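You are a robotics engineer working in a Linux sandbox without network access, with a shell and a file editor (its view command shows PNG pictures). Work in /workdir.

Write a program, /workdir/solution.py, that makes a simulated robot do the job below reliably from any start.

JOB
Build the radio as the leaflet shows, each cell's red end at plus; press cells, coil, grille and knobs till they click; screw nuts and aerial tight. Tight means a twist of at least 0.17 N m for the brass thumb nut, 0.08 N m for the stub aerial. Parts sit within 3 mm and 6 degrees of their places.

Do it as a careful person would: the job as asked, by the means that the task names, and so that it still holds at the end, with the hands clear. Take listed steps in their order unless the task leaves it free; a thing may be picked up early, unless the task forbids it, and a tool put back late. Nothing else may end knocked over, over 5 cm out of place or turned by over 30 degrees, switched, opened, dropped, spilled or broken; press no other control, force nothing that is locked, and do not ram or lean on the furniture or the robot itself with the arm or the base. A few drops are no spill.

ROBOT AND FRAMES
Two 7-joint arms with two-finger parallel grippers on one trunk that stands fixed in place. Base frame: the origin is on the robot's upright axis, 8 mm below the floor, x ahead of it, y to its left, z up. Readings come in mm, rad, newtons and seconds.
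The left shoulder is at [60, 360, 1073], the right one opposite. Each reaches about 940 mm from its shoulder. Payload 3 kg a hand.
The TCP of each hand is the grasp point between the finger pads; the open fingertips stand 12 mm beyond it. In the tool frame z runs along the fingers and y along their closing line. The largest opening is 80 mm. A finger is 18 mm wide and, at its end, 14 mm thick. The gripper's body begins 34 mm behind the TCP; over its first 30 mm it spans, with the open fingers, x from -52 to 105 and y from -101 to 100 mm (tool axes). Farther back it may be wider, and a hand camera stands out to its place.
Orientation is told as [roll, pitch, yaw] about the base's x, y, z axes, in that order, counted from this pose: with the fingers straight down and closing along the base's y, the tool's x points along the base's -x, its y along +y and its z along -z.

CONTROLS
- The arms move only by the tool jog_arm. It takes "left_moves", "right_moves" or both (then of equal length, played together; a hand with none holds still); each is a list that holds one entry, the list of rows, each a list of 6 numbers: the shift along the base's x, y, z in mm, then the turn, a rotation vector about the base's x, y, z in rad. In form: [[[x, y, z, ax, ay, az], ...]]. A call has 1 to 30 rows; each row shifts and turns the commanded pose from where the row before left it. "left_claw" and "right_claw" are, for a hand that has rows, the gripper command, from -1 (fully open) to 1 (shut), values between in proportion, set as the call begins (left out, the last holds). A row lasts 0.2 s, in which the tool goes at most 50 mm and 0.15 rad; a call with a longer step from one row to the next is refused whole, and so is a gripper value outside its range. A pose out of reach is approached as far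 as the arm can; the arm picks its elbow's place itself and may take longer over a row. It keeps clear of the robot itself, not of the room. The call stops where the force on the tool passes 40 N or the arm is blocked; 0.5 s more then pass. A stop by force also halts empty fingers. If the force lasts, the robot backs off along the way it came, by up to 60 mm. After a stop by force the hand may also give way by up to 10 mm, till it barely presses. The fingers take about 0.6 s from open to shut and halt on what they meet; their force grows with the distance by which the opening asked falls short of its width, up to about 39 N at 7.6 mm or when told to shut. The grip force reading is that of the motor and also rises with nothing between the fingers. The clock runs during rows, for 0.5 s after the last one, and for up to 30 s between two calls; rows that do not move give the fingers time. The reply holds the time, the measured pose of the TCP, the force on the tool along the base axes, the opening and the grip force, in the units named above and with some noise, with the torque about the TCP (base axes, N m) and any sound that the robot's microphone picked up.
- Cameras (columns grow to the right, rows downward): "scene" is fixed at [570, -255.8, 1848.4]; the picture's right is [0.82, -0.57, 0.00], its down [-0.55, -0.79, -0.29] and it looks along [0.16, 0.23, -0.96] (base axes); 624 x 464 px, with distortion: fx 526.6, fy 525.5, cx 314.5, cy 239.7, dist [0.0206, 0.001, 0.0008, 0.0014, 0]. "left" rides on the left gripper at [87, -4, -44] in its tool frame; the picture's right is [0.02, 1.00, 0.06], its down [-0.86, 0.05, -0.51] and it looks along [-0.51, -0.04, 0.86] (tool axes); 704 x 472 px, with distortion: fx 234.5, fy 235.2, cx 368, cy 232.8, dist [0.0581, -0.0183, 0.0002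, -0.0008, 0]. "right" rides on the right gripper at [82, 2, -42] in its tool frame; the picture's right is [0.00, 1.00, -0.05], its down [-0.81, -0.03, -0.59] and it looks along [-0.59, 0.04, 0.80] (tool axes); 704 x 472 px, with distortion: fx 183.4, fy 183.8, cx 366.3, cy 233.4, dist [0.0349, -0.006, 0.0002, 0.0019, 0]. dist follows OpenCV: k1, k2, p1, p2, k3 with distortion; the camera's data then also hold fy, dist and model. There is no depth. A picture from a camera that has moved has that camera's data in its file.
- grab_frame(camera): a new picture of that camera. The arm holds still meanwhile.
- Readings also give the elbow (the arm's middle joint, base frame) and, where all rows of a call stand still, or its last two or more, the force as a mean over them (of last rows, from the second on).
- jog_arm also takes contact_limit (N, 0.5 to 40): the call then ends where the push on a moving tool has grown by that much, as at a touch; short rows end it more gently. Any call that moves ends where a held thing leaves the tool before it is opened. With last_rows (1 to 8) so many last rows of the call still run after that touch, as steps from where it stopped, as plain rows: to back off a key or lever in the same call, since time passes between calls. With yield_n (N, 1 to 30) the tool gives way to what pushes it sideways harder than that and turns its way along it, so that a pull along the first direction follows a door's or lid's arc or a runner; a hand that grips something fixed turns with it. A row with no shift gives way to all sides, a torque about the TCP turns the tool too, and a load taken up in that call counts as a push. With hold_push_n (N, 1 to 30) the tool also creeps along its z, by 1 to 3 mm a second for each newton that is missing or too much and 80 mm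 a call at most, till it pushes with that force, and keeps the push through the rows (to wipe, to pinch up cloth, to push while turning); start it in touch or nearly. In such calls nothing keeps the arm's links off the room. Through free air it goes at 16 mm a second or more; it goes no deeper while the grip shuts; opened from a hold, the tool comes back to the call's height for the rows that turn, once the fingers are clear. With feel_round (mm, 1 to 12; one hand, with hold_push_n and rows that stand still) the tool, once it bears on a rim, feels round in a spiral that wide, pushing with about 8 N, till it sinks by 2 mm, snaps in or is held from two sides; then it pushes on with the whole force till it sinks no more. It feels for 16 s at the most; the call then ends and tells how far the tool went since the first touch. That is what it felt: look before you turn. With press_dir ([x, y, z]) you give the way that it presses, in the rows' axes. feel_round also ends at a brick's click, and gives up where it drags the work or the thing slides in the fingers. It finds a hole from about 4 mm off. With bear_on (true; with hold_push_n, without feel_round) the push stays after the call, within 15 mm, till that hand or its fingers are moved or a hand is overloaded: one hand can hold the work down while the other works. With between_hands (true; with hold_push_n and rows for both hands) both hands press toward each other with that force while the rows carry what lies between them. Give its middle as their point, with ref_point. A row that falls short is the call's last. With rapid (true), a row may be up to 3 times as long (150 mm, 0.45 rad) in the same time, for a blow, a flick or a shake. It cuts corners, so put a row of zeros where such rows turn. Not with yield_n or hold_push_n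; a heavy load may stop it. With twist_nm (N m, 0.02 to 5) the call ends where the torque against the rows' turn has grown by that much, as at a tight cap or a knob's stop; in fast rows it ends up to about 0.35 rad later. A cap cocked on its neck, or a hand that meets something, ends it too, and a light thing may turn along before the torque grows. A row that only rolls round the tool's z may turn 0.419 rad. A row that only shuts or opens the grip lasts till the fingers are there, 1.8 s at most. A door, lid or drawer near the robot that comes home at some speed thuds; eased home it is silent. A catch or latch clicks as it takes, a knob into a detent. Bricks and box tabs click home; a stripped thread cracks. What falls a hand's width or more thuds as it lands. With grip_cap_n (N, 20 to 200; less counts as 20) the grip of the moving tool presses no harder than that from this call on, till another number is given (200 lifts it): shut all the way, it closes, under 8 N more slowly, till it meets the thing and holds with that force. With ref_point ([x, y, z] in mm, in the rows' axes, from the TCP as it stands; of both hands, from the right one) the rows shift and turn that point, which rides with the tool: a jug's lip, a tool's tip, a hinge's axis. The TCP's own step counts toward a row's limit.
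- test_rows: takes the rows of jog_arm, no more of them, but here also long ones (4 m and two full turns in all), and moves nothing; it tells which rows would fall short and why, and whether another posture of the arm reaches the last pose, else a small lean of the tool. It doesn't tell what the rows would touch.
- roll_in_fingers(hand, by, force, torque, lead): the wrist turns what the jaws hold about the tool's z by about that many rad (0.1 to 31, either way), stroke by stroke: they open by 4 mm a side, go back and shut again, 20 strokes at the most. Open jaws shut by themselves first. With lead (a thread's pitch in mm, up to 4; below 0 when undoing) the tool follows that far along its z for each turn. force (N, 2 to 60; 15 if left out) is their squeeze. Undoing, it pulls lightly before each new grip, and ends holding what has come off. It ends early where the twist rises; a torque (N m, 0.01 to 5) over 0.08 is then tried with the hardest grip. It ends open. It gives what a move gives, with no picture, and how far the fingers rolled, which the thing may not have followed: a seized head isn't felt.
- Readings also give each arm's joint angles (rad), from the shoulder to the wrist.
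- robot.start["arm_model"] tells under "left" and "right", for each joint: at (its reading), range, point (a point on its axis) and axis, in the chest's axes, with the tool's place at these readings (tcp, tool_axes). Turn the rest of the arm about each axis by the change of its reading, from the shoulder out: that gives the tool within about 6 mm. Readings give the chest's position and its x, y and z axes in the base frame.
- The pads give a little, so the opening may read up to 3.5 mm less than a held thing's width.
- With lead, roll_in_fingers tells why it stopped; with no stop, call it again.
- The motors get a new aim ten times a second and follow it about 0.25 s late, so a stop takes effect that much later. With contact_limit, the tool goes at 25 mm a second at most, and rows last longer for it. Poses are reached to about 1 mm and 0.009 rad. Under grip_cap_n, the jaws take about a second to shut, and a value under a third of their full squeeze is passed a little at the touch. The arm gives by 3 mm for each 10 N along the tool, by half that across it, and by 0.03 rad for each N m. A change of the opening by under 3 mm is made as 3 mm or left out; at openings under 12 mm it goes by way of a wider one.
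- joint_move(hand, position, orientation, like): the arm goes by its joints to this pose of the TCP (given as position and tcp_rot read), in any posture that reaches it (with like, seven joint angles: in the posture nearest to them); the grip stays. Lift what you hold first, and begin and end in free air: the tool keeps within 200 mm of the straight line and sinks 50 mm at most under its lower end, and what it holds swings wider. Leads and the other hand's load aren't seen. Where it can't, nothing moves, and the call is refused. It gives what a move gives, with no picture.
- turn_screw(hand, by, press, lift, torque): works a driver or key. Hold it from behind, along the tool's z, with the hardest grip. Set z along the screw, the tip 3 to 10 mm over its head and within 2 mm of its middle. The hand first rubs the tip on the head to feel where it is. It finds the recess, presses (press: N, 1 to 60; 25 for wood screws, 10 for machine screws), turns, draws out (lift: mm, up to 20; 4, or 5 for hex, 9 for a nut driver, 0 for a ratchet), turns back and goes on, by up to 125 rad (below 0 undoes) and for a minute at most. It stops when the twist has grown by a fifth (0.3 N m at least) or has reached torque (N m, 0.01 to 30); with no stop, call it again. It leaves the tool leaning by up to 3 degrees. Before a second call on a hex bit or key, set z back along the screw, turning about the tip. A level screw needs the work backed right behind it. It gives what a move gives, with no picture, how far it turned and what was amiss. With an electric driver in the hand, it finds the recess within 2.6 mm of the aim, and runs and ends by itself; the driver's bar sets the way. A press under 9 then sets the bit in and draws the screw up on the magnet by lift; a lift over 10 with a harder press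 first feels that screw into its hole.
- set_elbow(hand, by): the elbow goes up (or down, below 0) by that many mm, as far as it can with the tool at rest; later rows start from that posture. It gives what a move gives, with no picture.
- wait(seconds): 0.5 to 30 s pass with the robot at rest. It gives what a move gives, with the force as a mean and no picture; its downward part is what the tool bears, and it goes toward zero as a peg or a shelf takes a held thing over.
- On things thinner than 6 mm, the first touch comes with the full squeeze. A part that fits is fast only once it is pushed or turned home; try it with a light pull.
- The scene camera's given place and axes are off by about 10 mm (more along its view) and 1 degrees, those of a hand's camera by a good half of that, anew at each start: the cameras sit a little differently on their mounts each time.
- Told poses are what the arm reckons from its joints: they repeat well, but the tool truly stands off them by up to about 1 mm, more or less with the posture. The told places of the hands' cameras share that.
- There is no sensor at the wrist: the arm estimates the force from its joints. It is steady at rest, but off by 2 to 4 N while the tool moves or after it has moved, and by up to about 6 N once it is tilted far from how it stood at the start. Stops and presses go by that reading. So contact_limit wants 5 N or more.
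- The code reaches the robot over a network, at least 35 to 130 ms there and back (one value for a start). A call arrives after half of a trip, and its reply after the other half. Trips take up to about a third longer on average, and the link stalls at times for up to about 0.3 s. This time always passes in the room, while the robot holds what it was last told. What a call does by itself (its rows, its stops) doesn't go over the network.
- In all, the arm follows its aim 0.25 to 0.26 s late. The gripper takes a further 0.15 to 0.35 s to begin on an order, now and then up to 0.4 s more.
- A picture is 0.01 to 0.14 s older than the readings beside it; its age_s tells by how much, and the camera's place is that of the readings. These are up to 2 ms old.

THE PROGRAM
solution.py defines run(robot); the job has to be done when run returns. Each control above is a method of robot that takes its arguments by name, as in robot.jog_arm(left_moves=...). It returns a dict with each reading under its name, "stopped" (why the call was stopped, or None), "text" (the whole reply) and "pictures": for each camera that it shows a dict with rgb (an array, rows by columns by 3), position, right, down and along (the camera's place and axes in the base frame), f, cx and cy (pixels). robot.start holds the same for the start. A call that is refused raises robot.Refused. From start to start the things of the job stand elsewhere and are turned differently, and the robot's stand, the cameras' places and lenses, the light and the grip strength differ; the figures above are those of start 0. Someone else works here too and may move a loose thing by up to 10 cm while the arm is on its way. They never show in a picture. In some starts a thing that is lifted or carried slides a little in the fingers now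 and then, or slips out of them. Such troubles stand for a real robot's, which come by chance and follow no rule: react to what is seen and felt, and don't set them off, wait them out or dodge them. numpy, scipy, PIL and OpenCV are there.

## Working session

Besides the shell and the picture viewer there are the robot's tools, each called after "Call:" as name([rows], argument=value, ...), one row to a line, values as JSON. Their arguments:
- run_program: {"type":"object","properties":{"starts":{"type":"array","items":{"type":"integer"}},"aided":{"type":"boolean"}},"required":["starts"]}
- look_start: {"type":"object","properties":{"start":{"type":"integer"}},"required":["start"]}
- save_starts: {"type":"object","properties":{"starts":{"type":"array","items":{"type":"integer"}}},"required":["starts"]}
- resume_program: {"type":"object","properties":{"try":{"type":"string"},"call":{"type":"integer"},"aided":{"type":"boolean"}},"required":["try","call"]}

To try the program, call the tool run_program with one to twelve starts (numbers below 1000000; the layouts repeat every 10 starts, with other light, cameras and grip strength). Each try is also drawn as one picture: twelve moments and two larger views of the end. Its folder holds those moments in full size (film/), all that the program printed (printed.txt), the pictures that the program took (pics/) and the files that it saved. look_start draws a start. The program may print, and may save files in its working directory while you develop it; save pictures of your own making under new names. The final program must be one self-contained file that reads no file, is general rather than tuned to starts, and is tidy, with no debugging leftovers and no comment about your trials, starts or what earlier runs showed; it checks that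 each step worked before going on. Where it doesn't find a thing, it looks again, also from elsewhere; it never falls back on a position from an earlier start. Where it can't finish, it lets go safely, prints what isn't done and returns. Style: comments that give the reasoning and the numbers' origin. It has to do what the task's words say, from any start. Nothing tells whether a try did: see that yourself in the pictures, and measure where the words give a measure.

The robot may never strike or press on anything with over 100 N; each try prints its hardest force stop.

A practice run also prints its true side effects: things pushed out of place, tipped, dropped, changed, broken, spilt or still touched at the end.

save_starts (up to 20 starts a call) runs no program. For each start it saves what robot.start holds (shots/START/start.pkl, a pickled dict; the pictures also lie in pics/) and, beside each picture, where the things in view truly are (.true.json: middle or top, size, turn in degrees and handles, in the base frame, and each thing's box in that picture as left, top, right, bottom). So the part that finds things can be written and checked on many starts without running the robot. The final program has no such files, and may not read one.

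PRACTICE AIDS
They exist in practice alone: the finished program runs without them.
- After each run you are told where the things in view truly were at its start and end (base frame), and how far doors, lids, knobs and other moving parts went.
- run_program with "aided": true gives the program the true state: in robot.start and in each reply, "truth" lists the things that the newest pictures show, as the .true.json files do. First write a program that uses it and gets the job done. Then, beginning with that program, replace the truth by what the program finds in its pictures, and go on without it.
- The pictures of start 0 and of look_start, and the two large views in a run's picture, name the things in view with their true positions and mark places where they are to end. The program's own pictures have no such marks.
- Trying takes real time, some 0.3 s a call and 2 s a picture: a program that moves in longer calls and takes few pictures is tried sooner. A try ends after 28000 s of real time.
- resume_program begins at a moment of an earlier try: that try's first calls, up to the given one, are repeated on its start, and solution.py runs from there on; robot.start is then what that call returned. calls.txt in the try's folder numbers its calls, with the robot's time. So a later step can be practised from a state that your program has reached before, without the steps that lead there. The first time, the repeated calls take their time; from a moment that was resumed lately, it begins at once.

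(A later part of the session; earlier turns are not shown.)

Call:
run_program(starts=[0,1,2,3,4,5,6,7,8,9,11,17], aided=true)

```text
start 0: the program ran to its end; ended at 109 s after 85 calls; force stops 0; side effects: none; picture: runs/008_start0/film.png
truly, at the start (base frame, mm): radio back shell middle [747.0, -40.0, 766.0], turned -104.0 degrees; red choke middle [652.0, -223.0, 751.0], turned 122.0 degrees; round radio speaker middle [793.0, 118.0, 752.0], turned -81.0 degrees; blue radio board middle [784.0, 282.0, 762.0], turned -101.0 degrees; green radio board middle [846.0, 207.0, 762.0], turned -83.0 degrees; radio front shell middle [901.0, -325.0, 759.0], turned -118.0 degrees; copper aerial coil middle [645.0, 253.0, 745.0], turned -68.0 degrees; purple laptop cell middle [600.0, 155.0, 746.0], turned -112.0 degrees; purple laptop cell middle [675.0, 170.0, 746.0], turned -102.0 degrees; brass thumb nut middle [629.0, -186.0, 745.0], turned -92.0 degrees; brass thumb nut middle [594.0, -290.0, 745.0], turned -104.0 degrees; black speaker grille middle [906.0, 108.0, 745.0], turned -114.0 degrees; red radio knob middle [736.0, 136.0, 746.0], turned -97.0 degrees; white radio knob middle [766.0, -273.0, 746.0], turned -51.0 degrees; stub aerial middle [658.0, -370.0, 772.0], turned -116.0 degrees
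truly, at the end (base frame, mm): radio back shell middle [747.0, -40.0, 766.0], turned -104.0 degrees; red choke middle [652.0, -223.0, 751.0], turned 122.0 degrees; round radio speaker middle [793.0, 118.0, 752.0], turned -81.0 degrees; blue radio board middle [784.0, 282.0, 762.0], turned -101.0 degrees; green radio board middle [846.0, 207.0, 762.0], turned -83.0 degrees; radio front shell middle [901.0, -325.0, 759.0], turned -118.0 degrees; copper aerial coil middle [645.0, 253.0, 745.0], turned -68.0 degrees; purple laptop cell middle [600.0, 155.0, 746.0], turned -112.0 degrees; purple laptop cell middle [675.0, 170.0, 746.0], turned -102.0 degrees; brass thumb nut middle [629.0, -186.0, 745.0], turned -92.0 degrees; brass thumb nut middle [594.0, -290.0, 745.0], turned -104.0 degrees; black speaker grille middle [906.0, 108.0, 745.0], turned -114.0 degrees; red radio knob middle [736.0, 136.0, 746.0], turned -97.0 degrees; white radio knob middle [766.0, -273.0, 746.0], turned -51.0 degrees; stub aerial middle [658.0, -370.0, 772.0], turned -116.0 degrees; round silver motor middle [631.0, -574.0, 764.0], turned -84.0 degrees
(0.2, 0, 0) [451.1, -468.3, 1020.5] [[451.4, -469.2, 1020.5], [451.9, -469.5, 1020.7], [451.8, -469.6, 1020.7], [451.9, -469.6, 1020.7], [451.9, -469.6, 1020.7], [452.5, -470.0, 1020.7], [452.5, -470.0, 1020.7], [453.3, -469.4, 1020.8], [453.2, -469.5, 1020.8], [453.2, -469.5, 1020.8], [453.2, -469.5, 1020.8], [454.0, -469.9, 1020.7]]
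(0, 0.2, 0) [451.1, -468.3, 1020.5] [[453.9, -469.9, 1020.6], [454.0, -469.9, 1020.6], [454.0, -469.1, 1020.5], [454.0, -469.2, 1020.5], [454.0, -469.2, 1020.5], [454.0, -469.2, 1020.5], [453.5, -467.7, 1020.6], [453.6, -467.8, 1020.6], [453.6, -467.8, 1020.6], [453.6, -467.8, 1020.6], [453.6, -467.8, 1020.6], [453.6, -467.8, 1020.6]]
(0, 0, 0.2) [451.1, -468.3, 1020.5] [[453.6, -467.8, 1020.6], [454.0, -467.3, 1021.0], [453.9, -467.4, 1020.9], [454.0, -467.4, 1020.9], [454.1, -467.3, 1022.2], [454.0, -467.3, 1022.1], [454.0, -467.3, 1022.1], [454.1, -467.3, 1022.1], [454.0, -467.3, 1022.1], [453.9, -467.4, 1023.0], [453.8, -467.4, 1022.9], [453.9, -467.4, 1022.9]]

start 1: the program ran to its end; ended at 49 s after 47 calls; force stops 0; side effects: none; picture: runs/008_start1/film.png
truly, at the start (base frame, mm): radio back shell middle [792.0, 18.0, 761.0], turned -107.0 degrees; red choke middle [742.0, -220.0, 746.0], turned 34.0 degrees; round radio speaker middle [802.0, 250.0, 747.0], turned -89.0 degrees; blue radio board middle [743.0, 330.0, 757.0], turned -69.0 degrees; green radio board middle [843.0, 332.0, 757.0], turned -126.0 degrees; radio front shell middle [867.0, -260.0, 754.0], turned -79.0 degrees; copper aerial coil middle [596.0, -109.0, 740.0], turned 83.0 degrees; purple laptop cell middle [577.0, 107.0, 741.0], turned 110.0 degrees; purple laptop cell middle [669.0, 302.0, 741.0], turned -89.0 degrees; brass thumb nut middle [581.0, 284.0, 740.0], turned -76.0 degrees; brass thumb nut middle [672.0, -138.0, 740.0], turned -60.0 degrees; black speaker grille middle [889.0, 253.0, 740.0], turned -84.0 degrees; red radio knob middle [648.0, 232.0, 741.0], turned -102.0 degrees; white radio knob middle [642.0, -248.0, 741.0],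 turned -76.0 degrees; stub aerial middle [663.0, -320.0, 767.0], turned -57.0 degrees; porcelain lamp holder middle [736.0, 548.0, 747.0], turned -123.0 degrees
truly, at the end (base frame, mm): radio back shell middle [792.0, 18.0, 761.0], turned -107.0 degrees; red choke middle [742.0, -220.0, 746.0], turned 34.0 degrees; round radio speaker middle [802.0, 250.0, 747.0], turned -89.0 degrees; blue radio board middle [743.0, 330.0, 757.0], turned -69.0 degrees; green radio board middle [843.0, 332.0, 757.0], turned -126.0 degrees; radio front shell middle [867.0, -260.0, 754.0], turned -79.0 degrees; copper aerial coil middle [596.0, -109.0, 740.0], turned 83.0 degrees; purple laptop cell middle [577.0, 107.0, 741.0], turned 110.0 degrees; purple laptop cell middle [669.0, 302.0, 741.0], turned -89.0 degrees; brass thumb nut middle [581.0, 284.0, 740.0], turned -76.0 degrees; brass thumb nut middle [672.0, -138.0, 740.0], turned -60.0 degrees; black speaker grille middle [889.0, 253.0, 740.0], turned -84.0 degrees; red radio knob middle [648.0, 232.0, 741.0], turned -102.0 degrees; white radio knob middle [642.0, -248.0, 741.0], turned -76.0 degrees; stub aerial middle [663.0, -320.0, 767.0], turned -57.0 degrees; leaflet middle [1088.0, 37.0, 865.0], turned -90.0 degrees

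start 2: the program ran to its end; ended at 78 s after 49 calls; force stops 0; side effects: none; picture: runs/008_start2/film.png
truly, at the start (base frame, mm): radio back shell middle [731.0, -1.0, 765.0], turned -85.0 degrees; red choke middle [693.0, -159.0, 750.0], turned -68.0 degrees; round radio speaker middle [779.0, 185.0, 751.0], turned -90.0 degrees; blue radio board middle [754.0, 301.0, 761.0], turned -78.0 degrees; green radio board middle [847.0, 336.0, 761.0], turned -76.0 degrees; radio front shell middle [839.0, -281.0, 758.0], turned -89.0 degrees; copper aerial coil middle [613.0, 127.0, 744.0], turned -76.0 degrees; purple laptop cell middle [587.0, 253.0, 745.0], turned -105.0 degrees; purple laptop cell middle [699.0, 273.0, 745.0], turned -75.0 degrees; brass thumb nut middle [593.0, -164.0, 744.0], turned -81.0 degrees; brass thumb nut middle [677.0, -230.0, 744.0], turned -106.0 degrees; black speaker grille middle [872.0, 194.0, 744.0], turned -73.0 degrees; red radio knob middle [713.0, -212.0, 745.0], turned -110.0 degrees; white radio knob middle [683.0, 156.0, 745.0], turned -61.0 degrees; stub aerial middle [597.0, -308.0, 771.0], turned -114.0 degrees; teal block battery middle [639.0, -471.0, 760.0], turned -58.0 degrees
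truly, at the end (base frame, mm): radio back shell middle [731.0, -1.0, 765.0], turned -85.0 degrees; red choke middle [693.0, -159.0, 750.0], turned -68.0 degrees; round radio speaker middle [779.0, 185.0, 751.0], turned -90.0 degrees; blue radio board middle [754.0, 301.0, 761.0], turned -78.0 degrees; green radio board middle [847.0, 336.0, 761.0], turned -76.0 degrees; radio front shell middle [839.0, -281.0, 758.0], turned -89.0 degrees; copper aerial coil middle [613.0, 127.0, 744.0], turned -76.0 degrees; purple laptop cell middle [587.0, 253.0, 745.0], turned -105.0 degrees; purple laptop cell middle [699.0, 273.0, 745.0], turned -75.0 degrees; brass thumb nut middle [593.0, -164.0, 744.0], turned -81.0 degrees; brass thumb nut middle [677.0, -230.0, 744.0], turned -106.0 degrees; black speaker grille middle [872.0, 194.0, 744.0], turned -73.0 degrees; red radio knob middle [713.0, -212.0, 745.0], turned -110.0 degrees; white radio knob middle [683.0, 156.0, 745.0], turned -61.0 degrees; stub aerial middle [597.0, -308.0, 771.0], turned -114.0 degrees; teal block battery middle [639.0, -471.0, 760.0], turned -58.0 degrees

start 3: the program ran to its end; ended at 77 s after 49 calls; force stops 0; side effects: none; picture: runs/008_start3/film.png
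truly, at the start (base frame, mm): radio back shell middle [669.0, 46.0, 764.0], turned -90.0 degrees; red choke middle [729.0, -127.0, 749.0], turned 85.0 degrees; round radio speaker middle [776.0, 247.0, 750.0], turned -75.0 degrees; blue radio board middle [767.0, 341.0, 760.0], turned -93.0 degrees; green radio board middle [890.0, 303.0, 760.0], turned -67.0 degrees; radio front shell middle [846.0, -239.0, 757.0], turned -82.0 degrees; copper aerial coil middle [684.0, 348.0, 743.0], turned 101.0 degrees; purple laptop cell middle [556.0, 332.0, 744.0], turned -86.0 degrees; purple laptop cell middle [565.0, 135.0, 744.0], turned 80.0 degrees; brass thumb nut middle [810.0, -52.0, 743.0], turned -110.0 degrees; brass thumb nut middle [627.0, -225.0, 743.0], turned -41.0 degrees; black speaker grille middle [817.0, 184.0, 743.0], turned -64.0 degrees; red radio knob middle [634.0, -152.0, 744.0], turned -97.0 degrees; white radio knob middle [670.0, 250.0, 744.0], turned -95.0 degrees; stub aerial middle [632.0, -297.0, 770.0], turned -121.0 degrees; porcelain lamp holder middle [697.0, 588.0, 750.0], turned -142.0 degrees
truly, at the end (base frame, mm): radio back shell middle [669.0, 46.0, 764.0], turned -90.0 degrees; red choke middle [729.0, -127.0, 749.0], turned 85.0 degrees; round radio speaker middle [776.0, 247.0, 750.0], turned -75.0 degrees; blue radio board middle [767.0, 341.0, 760.0], turned -93.0 degrees; green radio board middle [890.0, 303.0, 760.0], turned -67.0 degrees; radio front shell middle [846.0, -239.0, 757.0], turned -82.0 degrees; copper aerial coil middle [684.0, 348.0, 743.0], turned 101.0 degrees; purple laptop cell middle [556.0, 332.0, 744.0], turned -86.0 degrees; purple laptop cell middle [565.0, 135.0, 744.0], turned 80.0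 degrees; brass thumb nut middle [810.0, -52.0, 743.0], turned -110.0 degrees; brass thumb nut middle [627.0, -225.0, 743.0], turned -41.0 degrees; black speaker grille middle [817.0, 184.0, 743.0], turned -64.0 degrees; red radio knob middle [634.0, -152.0, 744.0], turned -97.0 degrees; white radio knob middle [670.0, 250.0, 744.0], turned -95.0 degrees; stub aerial middle [632.0, -297.0, 770.0], turned -121.0 degrees; round silver motor middle [633.0, -593.0, 762.0], turned -147.0 degrees

start 4: the program ran to its end; ended at 50 s after 47 calls; force stops 0; side effects: none; picture: runs/008_start4/film.png
truly, at the start (base frame, mm): radio back shell middle [771.0, -98.0, 761.0], turned -83.0 degrees; red choke middle [617.0, -169.0, 747.0], turned 42.0 degrees; round radio speaker middle [807.0, 117.0, 748.0], turned -90.0 degrees; blue radio board middle [903.0, 231.0, 758.0], turned -74.0 degrees; green radio board middle [763.0, 229.0, 758.0], turned -123.0 degrees; radio front shell middle [853.0, -377.0, 755.0], turned -92.0 degrees; copper aerial coil middle [677.0, 230.0, 741.0], turned -114.0 degrees; purple laptop cell middle [696.0, 117.0, 742.0], turned 84.0 degrees; purple laptop cell middle [609.0, 154.0, 742.0], turned 88.0 degrees; brass thumb nut middle [613.0, -218.0, 741.0], turned -81.0 degrees; brass thumb nut middle [635.0, -278.0, 741.0], turned -86.0 degrees; black speaker grille middle [894.0, 141.0, 741.0], turned -99.0 degrees; red radio knob middle [735.0, 63.0, 742.0], turned -100.0 degrees; white radio knob middle [727.0, -332.0, 742.0], turned -104.0 degrees; stub aerial middle [613.0, -330.0, 768.0], turned -108.0 degrees; porcelain lamp holder middle [794.0, 454.0, 748.0], turned -52.0 degrees
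truly, at the end (base frame, mm): radio back shell middle [771.0, -98.0, 761.0], turned -83.0 degrees; red choke middle [617.0, -169.0, 747.0], turned 42.0 degrees; round radio speaker middle [807.0, 117.0, 748.0], turned -90.0 degrees; blue radio board middle [903.0, 231.0, 758.0], turned -74.0 degrees; green radio board middle [763.0, 229.0, 758.0], turned -123.0 degrees; radio front shell middle [853.0, -377.0, 755.0], turned -92.0 degrees; copper aerial coil middle [677.0, 230.0, 741.0], turned -114.0 degrees; purple laptop cell middle [696.0, 117.0, 742.0], turned 84.0 degrees; purple laptop cell middle [609.0, 154.0, 742.0], turned 88.0 degrees; brass thumb nut middle [613.0, -218.0, 741.0], turned -81.0 degrees; brass thumb nut middle [635.0, -278.0, 741.0], turned -86.0 degrees; black speaker grille middle [894.0, 141.0, 741.0], turned -99.0 degrees; red radio knob middle [735.0, 63.0, 742.0], turned -100.0 degrees; white radio knob middle [727.0, -332.0, 742.0], turned -104.0 degrees; stub aerial middle [613.0, -330.0, 768.0], turned -108.0 degrees; round silver motor middle [622.0, -616.0, 760.0], turned -149.0 degrees

start 5: the program ran to its end; ended at 77 s after 49 calls; force stops 0; side effects: none; picture: runs/008_start5/film.png
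truly, at the start (base frame, mm): radio back shell middle [729.0, -70.0, 753.0], turned -87.0 degrees; red choke middle [726.0, -253.0, 739.0], turned 141.0 degrees; round radio speaker middle [869.0, 49.0, 740.0], turned -84.0 degrees; blue radio board middle [758.0, 221.0, 750.0], turned -44.0 degrees; green radio board middle [841.0, 244.0, 750.0], turned -95.0 degrees; radio front shell middle [922.0, -328.0, 747.0], turned -80.0 degrees; copper aerial coil middle [607.0, -324.0, 733.0], turned 15.0 degrees; purple laptop cell middle [604.0, 183.0, 734.0], turned -126.0 degrees; purple laptop cell middle [670.0, 212.0, 734.0], turned -83.0 degrees; brass thumb nut middle [587.0, -151.0, 733.0], turned -96.0 degrees; brass thumb nut middle [636.0, 87.0, 733.0], turned -105.0 degrees; black speaker grille middle [890.0, 154.0, 733.0], turned -93.0 degrees; red radio knob middle [742.0, 89.0, 734.0], turned -52.0 degrees; white radio knob middle [643.0, -219.0, 734.0], turned -110.0 degrees; stub aerial middle [739.0, -405.0, 760.0], turned -95.0 degrees; porcelain lamp holder middle [814.0, 488.0, 740.0], turned -58.0 degrees
truly, at the end (base frame, mm): radio back shell middle [729.0, -70.0, 753.0], turned -87.0 degrees; red choke middle [726.0, -253.0, 739.0], turned 141.0 degrees; round radio speaker middle [869.0, 49.0, 740.0], turned -84.0 degrees; blue radio board middle [758.0, 221.0, 750.0], turned -44.0 degrees; green radio board middle [841.0, 244.0, 750.0], turned -95.0 degrees; radio front shell middle [922.0, -328.0, 747.0], turned -80.0 degrees; copper aerial coil middle [607.0, -324.0, 733.0], turned 15.0 degrees; purple laptop cell middle [604.0, 183.0, 734.0], turned -126.0 degrees; purple laptop cell middle [670.0, 212.0, 734.0], turned -83.0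 degrees; brass thumb nut middle [587.0, -151.0, 733.0], turned -96.0 degrees; brass thumb nut middle [636.0, 87.0, 733.0], turned -105.0 degrees; black speaker grille middle [890.0, 154.0, 733.0], turned -93.0 degrees; red radio knob middle [742.0, 89.0, 734.0], turned -52.0 degrees; white radio knob middle [643.0, -219.0, 734.0], turned -110.0 degrees; stub aerial middle [739.0, -405.0, 760.0], turned -95.0 degrees; teal block battery middle [697.0, -521.0, 749.0], turned -53.0 degrees

start 6: the program ran to its end; ended at 76 s after 49 calls; force stops 0; side effects: none; picture: runs/008_start6/film.png
truly, at the start (base frame, mm): radio back shell middle [659.0, -7.0, 764.0], turned -76.0 degrees; red choke middle [529.0, -186.0, 749.0], turned -61.0 degrees; round radio speaker middle [752.0, 199.0, 750.0], turned -90.0 degrees; blue radio board middle [915.0, 137.0, 760.0], turned -99.0 degrees; green radio board middle [720.0, 322.0, 760.0], turned -79.0 degrees; radio front shell middle [770.0, -268.0, 757.0], turned -73.0 degrees; copper aerial coil middle [554.0, 246.0, 743.0], turned 76.0 degrees; purple laptop cell middle [670.0, 270.0, 744.0], turned 111.0 degrees; purple laptop cell middle [589.0, 180.0, 744.0], turned -97.0 degrees; brass thumb nut middle [573.0, -69.0, 743.0], turned -120.0 degrees; brass thumb nut middle [518.0, -239.0, 743.0], turned -70.0 degrees; black speaker grille middle [836.0, 71.0, 743.0], turned -90.0 degrees; red radio knob middle [526.0, 33.0, 744.0], turned -83.0 degrees; white radio knob middle [638.0, -212.0, 744.0], turned -119.0 degrees; stub aerial middle [644.0, -308.0, 770.0], turned -114.0 degrees; teal block battery middle [615.0, -504.0, 759.0], turned -56.0 degrees
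truly, at the end (base frame, mm): radio back shell middle [659.0, -7.0, 764.0], turned -76.0 degrees; red choke middle [529.0, -186.0, 749.0], turned -61.0 degrees; round radio speaker middle [752.0, 199.0, 750.0], turned -90.0 degrees; blue radio board middle [915.0, 137.0, 760.0], turned -99.0 degrees; green radio board middle [720.0, 322.0, 760.0], turned -79.0 degrees; radio front shell middle [770.0, -268.0, 757.0], turned -73.0 degrees; copper aerial coil middle [554.0, 246.0, 743.0], turned 76.0 degrees; purple laptop cell middle [670.0, 270.0, 744.0], turned 111.0 degrees; purple laptop cell middle [589.0, 180.0, 744.0], turned -97.0 degrees; brass thumb nut middle [573.0, -69.0, 743.0], turned -120.0 degrees; brass thumb nut middle [518.0, -239.0, 743.0], turned -70.0 degrees; black speaker grille middle [836.0, 71.0, 743.0], turned -90.0 degrees; red radio knob middle [526.0, 33.0, 744.0], turned -83.0 degrees; white radio knob middle [638.0, -212.0, 744.0], turned -119.0 degrees; stub aerial middle [644.0, -308.0, 770.0], turned -114.0 degrees; round silver motor middle [542.0, -571.0, 762.0], turned -148.0 degrees

start 7: the program ran to its end; ended at 53 s after 47 calls; force stops 0; side effects: none; picture: runs/008_start7/film.png
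truly, at the start (base frame, mm): radio back shell middle [804.0, -55.0, 761.0], turned -82.0 degrees; red choke middle [656.0, -88.0, 746.0], turned -106.0 degrees; round radio speaker middle [742.0, 112.0, 747.0], turned -69.0 degrees; blue radio board middle [776.0, 261.0, 757.0], turned -68.0 degrees; green radio board middle [904.0, 241.0, 757.0], turned -80.0 degrees; radio front shell middle [874.0, -351.0, 754.0], turned -105.0 degrees; copper aerial coil middle [662.0, -188.0, 740.0], turned 177.0 degrees; purple laptop cell middle [616.0, 131.0, 741.0], turned -93.0 degrees; purple laptop cell middle [653.0, 232.0, 741.0], turned -22.0 degrees; brass thumb nut middle [636.0, -256.0, 740.0], turned -62.0 degrees; brass thumb nut middle [686.0, 126.0, 740.0], turned -105.0 degrees; black speaker grille middle [854.0, 126.0, 740.0], turned -102.0 degrees; red radio knob middle [761.0, -258.0, 741.0], turned -95.0 degrees; white radio knob middle [670.0, 44.0, 741.0], turned -91.0 degrees; stub aerial middle [710.0, -328.0, 767.0], turned -133.0 degrees; teal block battery middle [709.0, -549.0, 756.0], turned -121.0 degrees
truly, at the end (base frame, mm): radio back shell middle [804.0, -55.0, 761.0], turned -82.0 degrees; red choke middle [656.0, -88.0, 746.0], turned -106.0 degrees; round radio speaker middle [742.0, 112.0, 747.0], turned -69.0 degrees; blue radio board middle [776.0, 261.0, 757.0], turned -68.0 degrees; green radio board middle [904.0, 241.0, 757.0], turned -80.0 degrees; radio front shell middle [874.0, -351.0, 754.0], turned -105.0 degrees; copper aerial coil middle [662.0, -188.0, 740.0], turned 177.0 degrees; purple laptop cell middle [616.0, 131.0, 741.0], turned -93.0 degrees; purple laptop cell middle [653.0, 232.0, 741.0], turned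 -22.0 degrees; brass thumb nut middle [636.0, -256.0, 740.0], turned -62.0 degrees; brass thumb nut middle [686.0, 126.0, 740.0], turned -105.0 degrees; black speaker grille middle [854.0, 126.0, 740.0], turned -102.0 degrees; red radio knob middle [761.0, -258.0, 741.0], turned -95.0 degrees; white radio knob middle [670.0, 44.0, 741.0], turned -91.0 degrees; stub aerial middle [710.0, -328.0, 767.0], turned -133.0 degrees; leaflet middle [1132.0, -135.0, 865.0], turned -100.0 degrees

start 8: the program ran to its end; ended at 77 s after 49 calls; force stops 0; side effects: none; picture: runs/008_start8/film.png
truly, at the start (base frame, mm): radio back shell middle [708.0, 21.0, 755.0], turned -80.0 degrees; red choke middle [643.0, -170.0, 740.0], turned -92.0 degrees; round radio speaker middle [763.0, 207.0, 741.0], turned -92.0 degrees; blue radio board middle [880.0, 256.0, 751.0], turned -93.0 degrees; green radio board middle [816.0, 330.0, 751.0], turned -58.0 degrees; radio front shell middle [799.0, -242.0, 748.0], turned -84.0 degrees; copper aerial coil middle [577.0, -125.0, 734.0], turned -164.0 degrees; purple laptop cell middle [516.0, 265.0, 735.0], turned -85.0 degrees; purple laptop cell middle [641.0, 304.0, 735.0], turned -28.0 degrees; brass thumb nut middle [588.0, 163.0, 734.0], turned -69.0 degrees; brass thumb nut middle [566.0, -167.0, 734.0], turned -93.0 degrees; black speaker grille middle [837.0, 112.0, 734.0], turned -61.0 degrees; red radio knob middle [619.0, -253.0, 735.0], turned -101.0 degrees; white radio knob middle [629.0, 195.0, 735.0], turned -67.0 degrees; stub aerial middle [575.0, -283.0, 761.0], turned -117.0 degrees; green screwdriver middle [800.0, -446.0, 738.0], turned -6.0 degrees
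truly, at the end (base frame, mm): radio back shell middle [708.0, 21.0, 755.0], turned -80.0 degrees; red choke middle [643.0, -170.0, 740.0], turned -92.0 degrees; round radio speaker middle [763.0, 207.0, 741.0], turned -92.0 degrees; blue radio board middle [880.0, 256.0, 751.0], turned -93.0 degrees; green radio board middle [816.0, 330.0, 751.0], turned -58.0 degrees; radio front shell middle [799.0, -242.0, 748.0], turned -84.0 degrees; copper aerial coil middle [577.0, -125.0, 734.0], turned -164.0 degrees; purple laptop cell middle [516.0, 265.0, 735.0], turned -85.0 degrees; purple laptop cell middle [641.0, 304.0, 735.0], turned -28.0 degrees; brass thumb nut middle [588.0, 163.0, 734.0], turned -69.0 degrees; brass thumb nut middle [566.0, -167.0, 734.0], turned -93.0 degrees; black speaker grille middle [837.0, 112.0, 734.0], turned -61.0 degrees; red radio knob middle [619.0, -253.0, 735.0], turned -101.0 degrees; white radio knob middle [629.0, 195.0, 735.0], turned -67.0 degrees; stub aerial middle [575.0, -283.0, 761.0], turned -117.0 degrees; round silver motor middle [585.0, -581.0, 753.0], turned -135.0 degrees

start 9: the program ran to its end; ended at 71 s after 48 calls; force stops 0; side effects: none; picture: runs/008_start9/film.png
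truly, at the start (base frame, mm): radio back shell middle [725.0, 78.0, 765.0], turned -102.0 degrees; red choke middle [602.0, -75.0, 750.0], turned -79.0 degrees; round radio speaker middle [781.0, 242.0, 751.0], turned -101.0 degrees; blue radio board middle [928.0, 292.0, 761.0], turned 63.0 degrees; green radio board middle [844.0, 351.0, 761.0], turned 87.0 degrees; radio front shell middle [857.0, -258.0, 758.0], turned -109.0 degrees; copper aerial coil middle [605.0, 85.0, 744.0], turned -84.0 degrees; purple laptop cell middle [549.0, 342.0, 745.0], turned -91.0 degrees; purple laptop cell middle [653.0, 316.0, 745.0], turned -33.0 degrees; brass thumb nut middle [579.0, -147.0, 744.0], turned -91.0 degrees; brass thumb nut middle [666.0, -210.0, 744.0], turned -85.0 degrees; black speaker grille middle [861.0, 200.0, 744.0], turned -62.0 degrees; red radio knob middle [637.0, -177.0, 745.0], turned -79.0 degrees; white radio knob middle [705.0, 254.0, 745.0], turned -116.0 degrees; stub aerial middle [693.0, -268.0, 771.0], turned -51.0 degrees; green screwdriver middle [854.0, -421.0, 748.0], turned 6.0 degrees
truly, at the end (base frame, mm): radio back shell middle [725.0, 78.0, 765.0], turned -102.0 degrees; red choke middle [602.0, -75.0, 750.0], turned -79.0 degrees; round radio speaker middle [781.0, 242.0, 751.0], turned -101.0 degrees; blue radio board middle [928.0, 292.0, 761.0], turned 63.0 degrees; green radio board middle [844.0, 351.0, 761.0], turned 87.0 degrees; radio front shell middle [857.0, -258.0, 758.0], turned -109.0 degrees; copper aerial coil middle [605.0, 85.0, 744.0], turned -84.0 degrees; purple laptop cell middle [549.0, 342.0, 745.0], turned -91.0 degrees; purple laptop cell middle [653.0, 316.0, 745.0], turned -33.0 degrees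; brass thumb nut middle [579.0, -147.0, 744.0], turned -91.0 degrees; brass thumb nut middle [666.0, -210.0, 744.0], turned -85.0 degrees; black speaker grille middle [861.0, 200.0, 744.0], turned -62.0 degrees; red radio knob middle [637.0, -177.0, 745.0], turned -79.0 degrees; white radio knob middle [705.0, 254.0, 745.0], turned -116.0 degrees; stub aerial middle [693.0, -268.0, 771.0], turned -51.0 degrees; leaflet middle [1090.0, -10.0, 869.0], turned -74.0 degrees

start 11: the program ran to its end; ended at 49 s after 47 calls; force stops 0; side effects: none; picture: runs/008_start11/film.png
truly, at the start (base frame, mm): radio back shell middle [792.0, 19.0, 761.0], turned -107.0 degrees; red choke middle [742.0, -219.0, 746.0], turned 34.0 degrees; round radio speaker middle [802.0, 250.0, 747.0], turned -89.0 degrees; blue radio board middle [743.0, 330.0, 757.0], turned -69.0 degrees; green radio board middle [843.0, 332.0, 757.0], turned -126.0 degrees; radio front shell middle [867.0, -260.0, 754.0], turned -79.0 degrees; copper aerial coil middle [596.0, -109.0, 740.0], turned 83.0 degrees; purple laptop cell middle [577.0, 107.0, 741.0], turned 110.0 degrees; purple laptop cell middle [669.0, 302.0, 741.0], turned -88.0 degrees; brass thumb nut middle [581.0, 284.0, 740.0], turned -76.0 degrees; brass thumb nut middle [672.0, -138.0, 740.0], turned -60.0 degrees; black speaker grille middle [889.0, 253.0, 740.0], turned -84.0 degrees; red radio knob middle [648.0, 232.0, 741.0], turned -102.0 degrees; white radio knob middle [642.0, -248.0, 741.0], turned -76.0 degrees; stub aerial middle [663.0, -320.0, 767.0], turned -57.0 degrees; porcelain lamp holder middle [735.0, 548.0, 747.0], turned -123.0 degrees
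truly, at the end (base frame, mm): radio back shell middle [792.0, 19.0, 761.0], turned -107.0 degrees; red choke middle [742.0, -219.0, 746.0], turned 34.0 degrees; round radio speaker middle [802.0, 250.0, 747.0], turned -89.0 degrees; blue radio board middle [743.0, 330.0, 757.0], turned -69.0 degrees; green radio board middle [843.0, 332.0, 757.0], turned -126.0 degrees; radio front shell middle [867.0, -260.0, 754.0], turned -79.0 degrees; copper aerial coil middle [596.0, -109.0, 740.0], turned 83.0 degrees; purple laptop cell middle [577.0, 107.0, 741.0], turned 110.0 degrees; purple laptop cell middle [669.0, 302.0, 741.0], turned -88.0 degrees; brass thumb nut middle [581.0, 284.0, 740.0], turned -76.0 degrees; brass thumb nut middle [672.0, -138.0, 740.0], turned -60.0 degrees; black speaker grille middle [889.0, 253.0, 740.0], turned -84.0 degrees; red radio knob middle [648.0, 232.0, 741.0], turned -102.0 degrees; white radio knob middle [642.0, -248.0, 741.0], turned -76.0 degrees; stub aerial middle [663.0, -320.0, 767.0], turned -57.0 degrees; leaflet middle [1088.0, 37.0, 865.0], turned -90.0 degrees

start 17: the program ran to its end; ended at 50 s after 47 calls; force stops 0; side effects: none; picture: runs/008_start17/film.png
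truly, at the start (base frame, mm): radio back shell middle [804.0, -55.0, 761.0], turned -82.0 degrees; red choke middle [656.0, -88.0, 746.0], turned -106.0 degrees; round radio speaker middle [742.0, 112.0, 747.0], turned -69.0 degrees; blue radio board middle [776.0, 261.0, 757.0], turned -68.0 degrees; green radio board middle [904.0, 241.0, 757.0], turned -80.0 degrees; radio front shell middle [874.0, -351.0, 754.0], turned -105.0 degrees; copper aerial coil middle [662.0, -188.0, 740.0], turned 177.0 degrees; purple laptop cell middle [616.0, 131.0, 741.0], turned -93.0 degrees; purple laptop cell middle [653.0, 232.0, 741.0], turned -22.0 degrees; brass thumb nut middle [636.0, -256.0, 740.0], turned -62.0 degrees; brass thumb nut middle [686.0, 126.0, 740.0], turned -105.0 degrees; black speaker grille middle [854.0, 126.0, 740.0], turned -102.0 degrees; red radio knob middle [761.0, -258.0, 741.0], turned -95.0 degrees; white radio knob middle [670.0, 44.0, 741.0], turned -91.0 degrees; stub aerial middle [710.0, -328.0, 767.0], turned -133.0 degrees; porcelain lamp holder middle [723.0, 529.0, 747.0], turned -137.0 degrees
truly, at the end (base frame, mm): radio back shell middle [804.0, -55.0, 761.0], turned -82.0 degrees; red choke middle [656.0, -88.0, 746.0], turned -106.0 degrees; round radio speaker middle [742.0, 112.0, 747.0], turned -69.0 degrees; blue radio board middle [776.0, 261.0, 757.0], turned -68.0 degrees; green radio board middle [904.0, 241.0, 757.0], turned -80.0 degrees; radio front shell middle [874.0, -351.0, 754.0], turned -105.0 degrees; copper aerial coil middle [662.0, -188.0, 740.0], turned 177.0 degrees; purple laptop cell middle [616.0, 131.0, 741.0], turned -93.0 degrees; purple laptop cell middle [653.0, 232.0, 741.0], turned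 -22.0 degrees; brass thumb nut middle [636.0, -256.0, 740.0], turned -62.0 degrees; brass thumb nut middle [686.0, 126.0, 740.0], turned -105.0 degrees; black speaker grille middle [854.0, 126.0, 740.0], turned -102.0 degrees; red radio knob middle [761.0, -258.0, 741.0], turned -95.0 degrees; white radio knob middle [670.0, 44.0, 741.0], turned -91.0 degrees; stub aerial middle [710.0, -328.0, 767.0], turned -133.0 degrees; leaflet middle [1132.0, -135.0, 865.0], turned -100.0 degrees
```

```bash
cd /workdir && ls && wc -l src/*.py && cat build.sh
```

```text
__pycache__
ba0.py
build.sh
cal20020.pkl
devlib.py
devrun.py
eng.py
ex1.py
ex2.py
ex_base.py
geo1.py
geo2.py
geo3.py
geo4.py
lay.py
lay2.py
mont.py
pics
runs
shots
solution.py
src
start0
t.py
v
  206 src/p1_geom.py
   78 src/p2_models.py
  192 src/p3_vision.py
  138 src/p4_motion.py
  614 total
#!/bin/bash
# build.sh [extra files]: concatenates the sources into solution.py
cd /workdir; cat src/p*.py "$@" > solution.py; python3 -m py_compile solution.py
```

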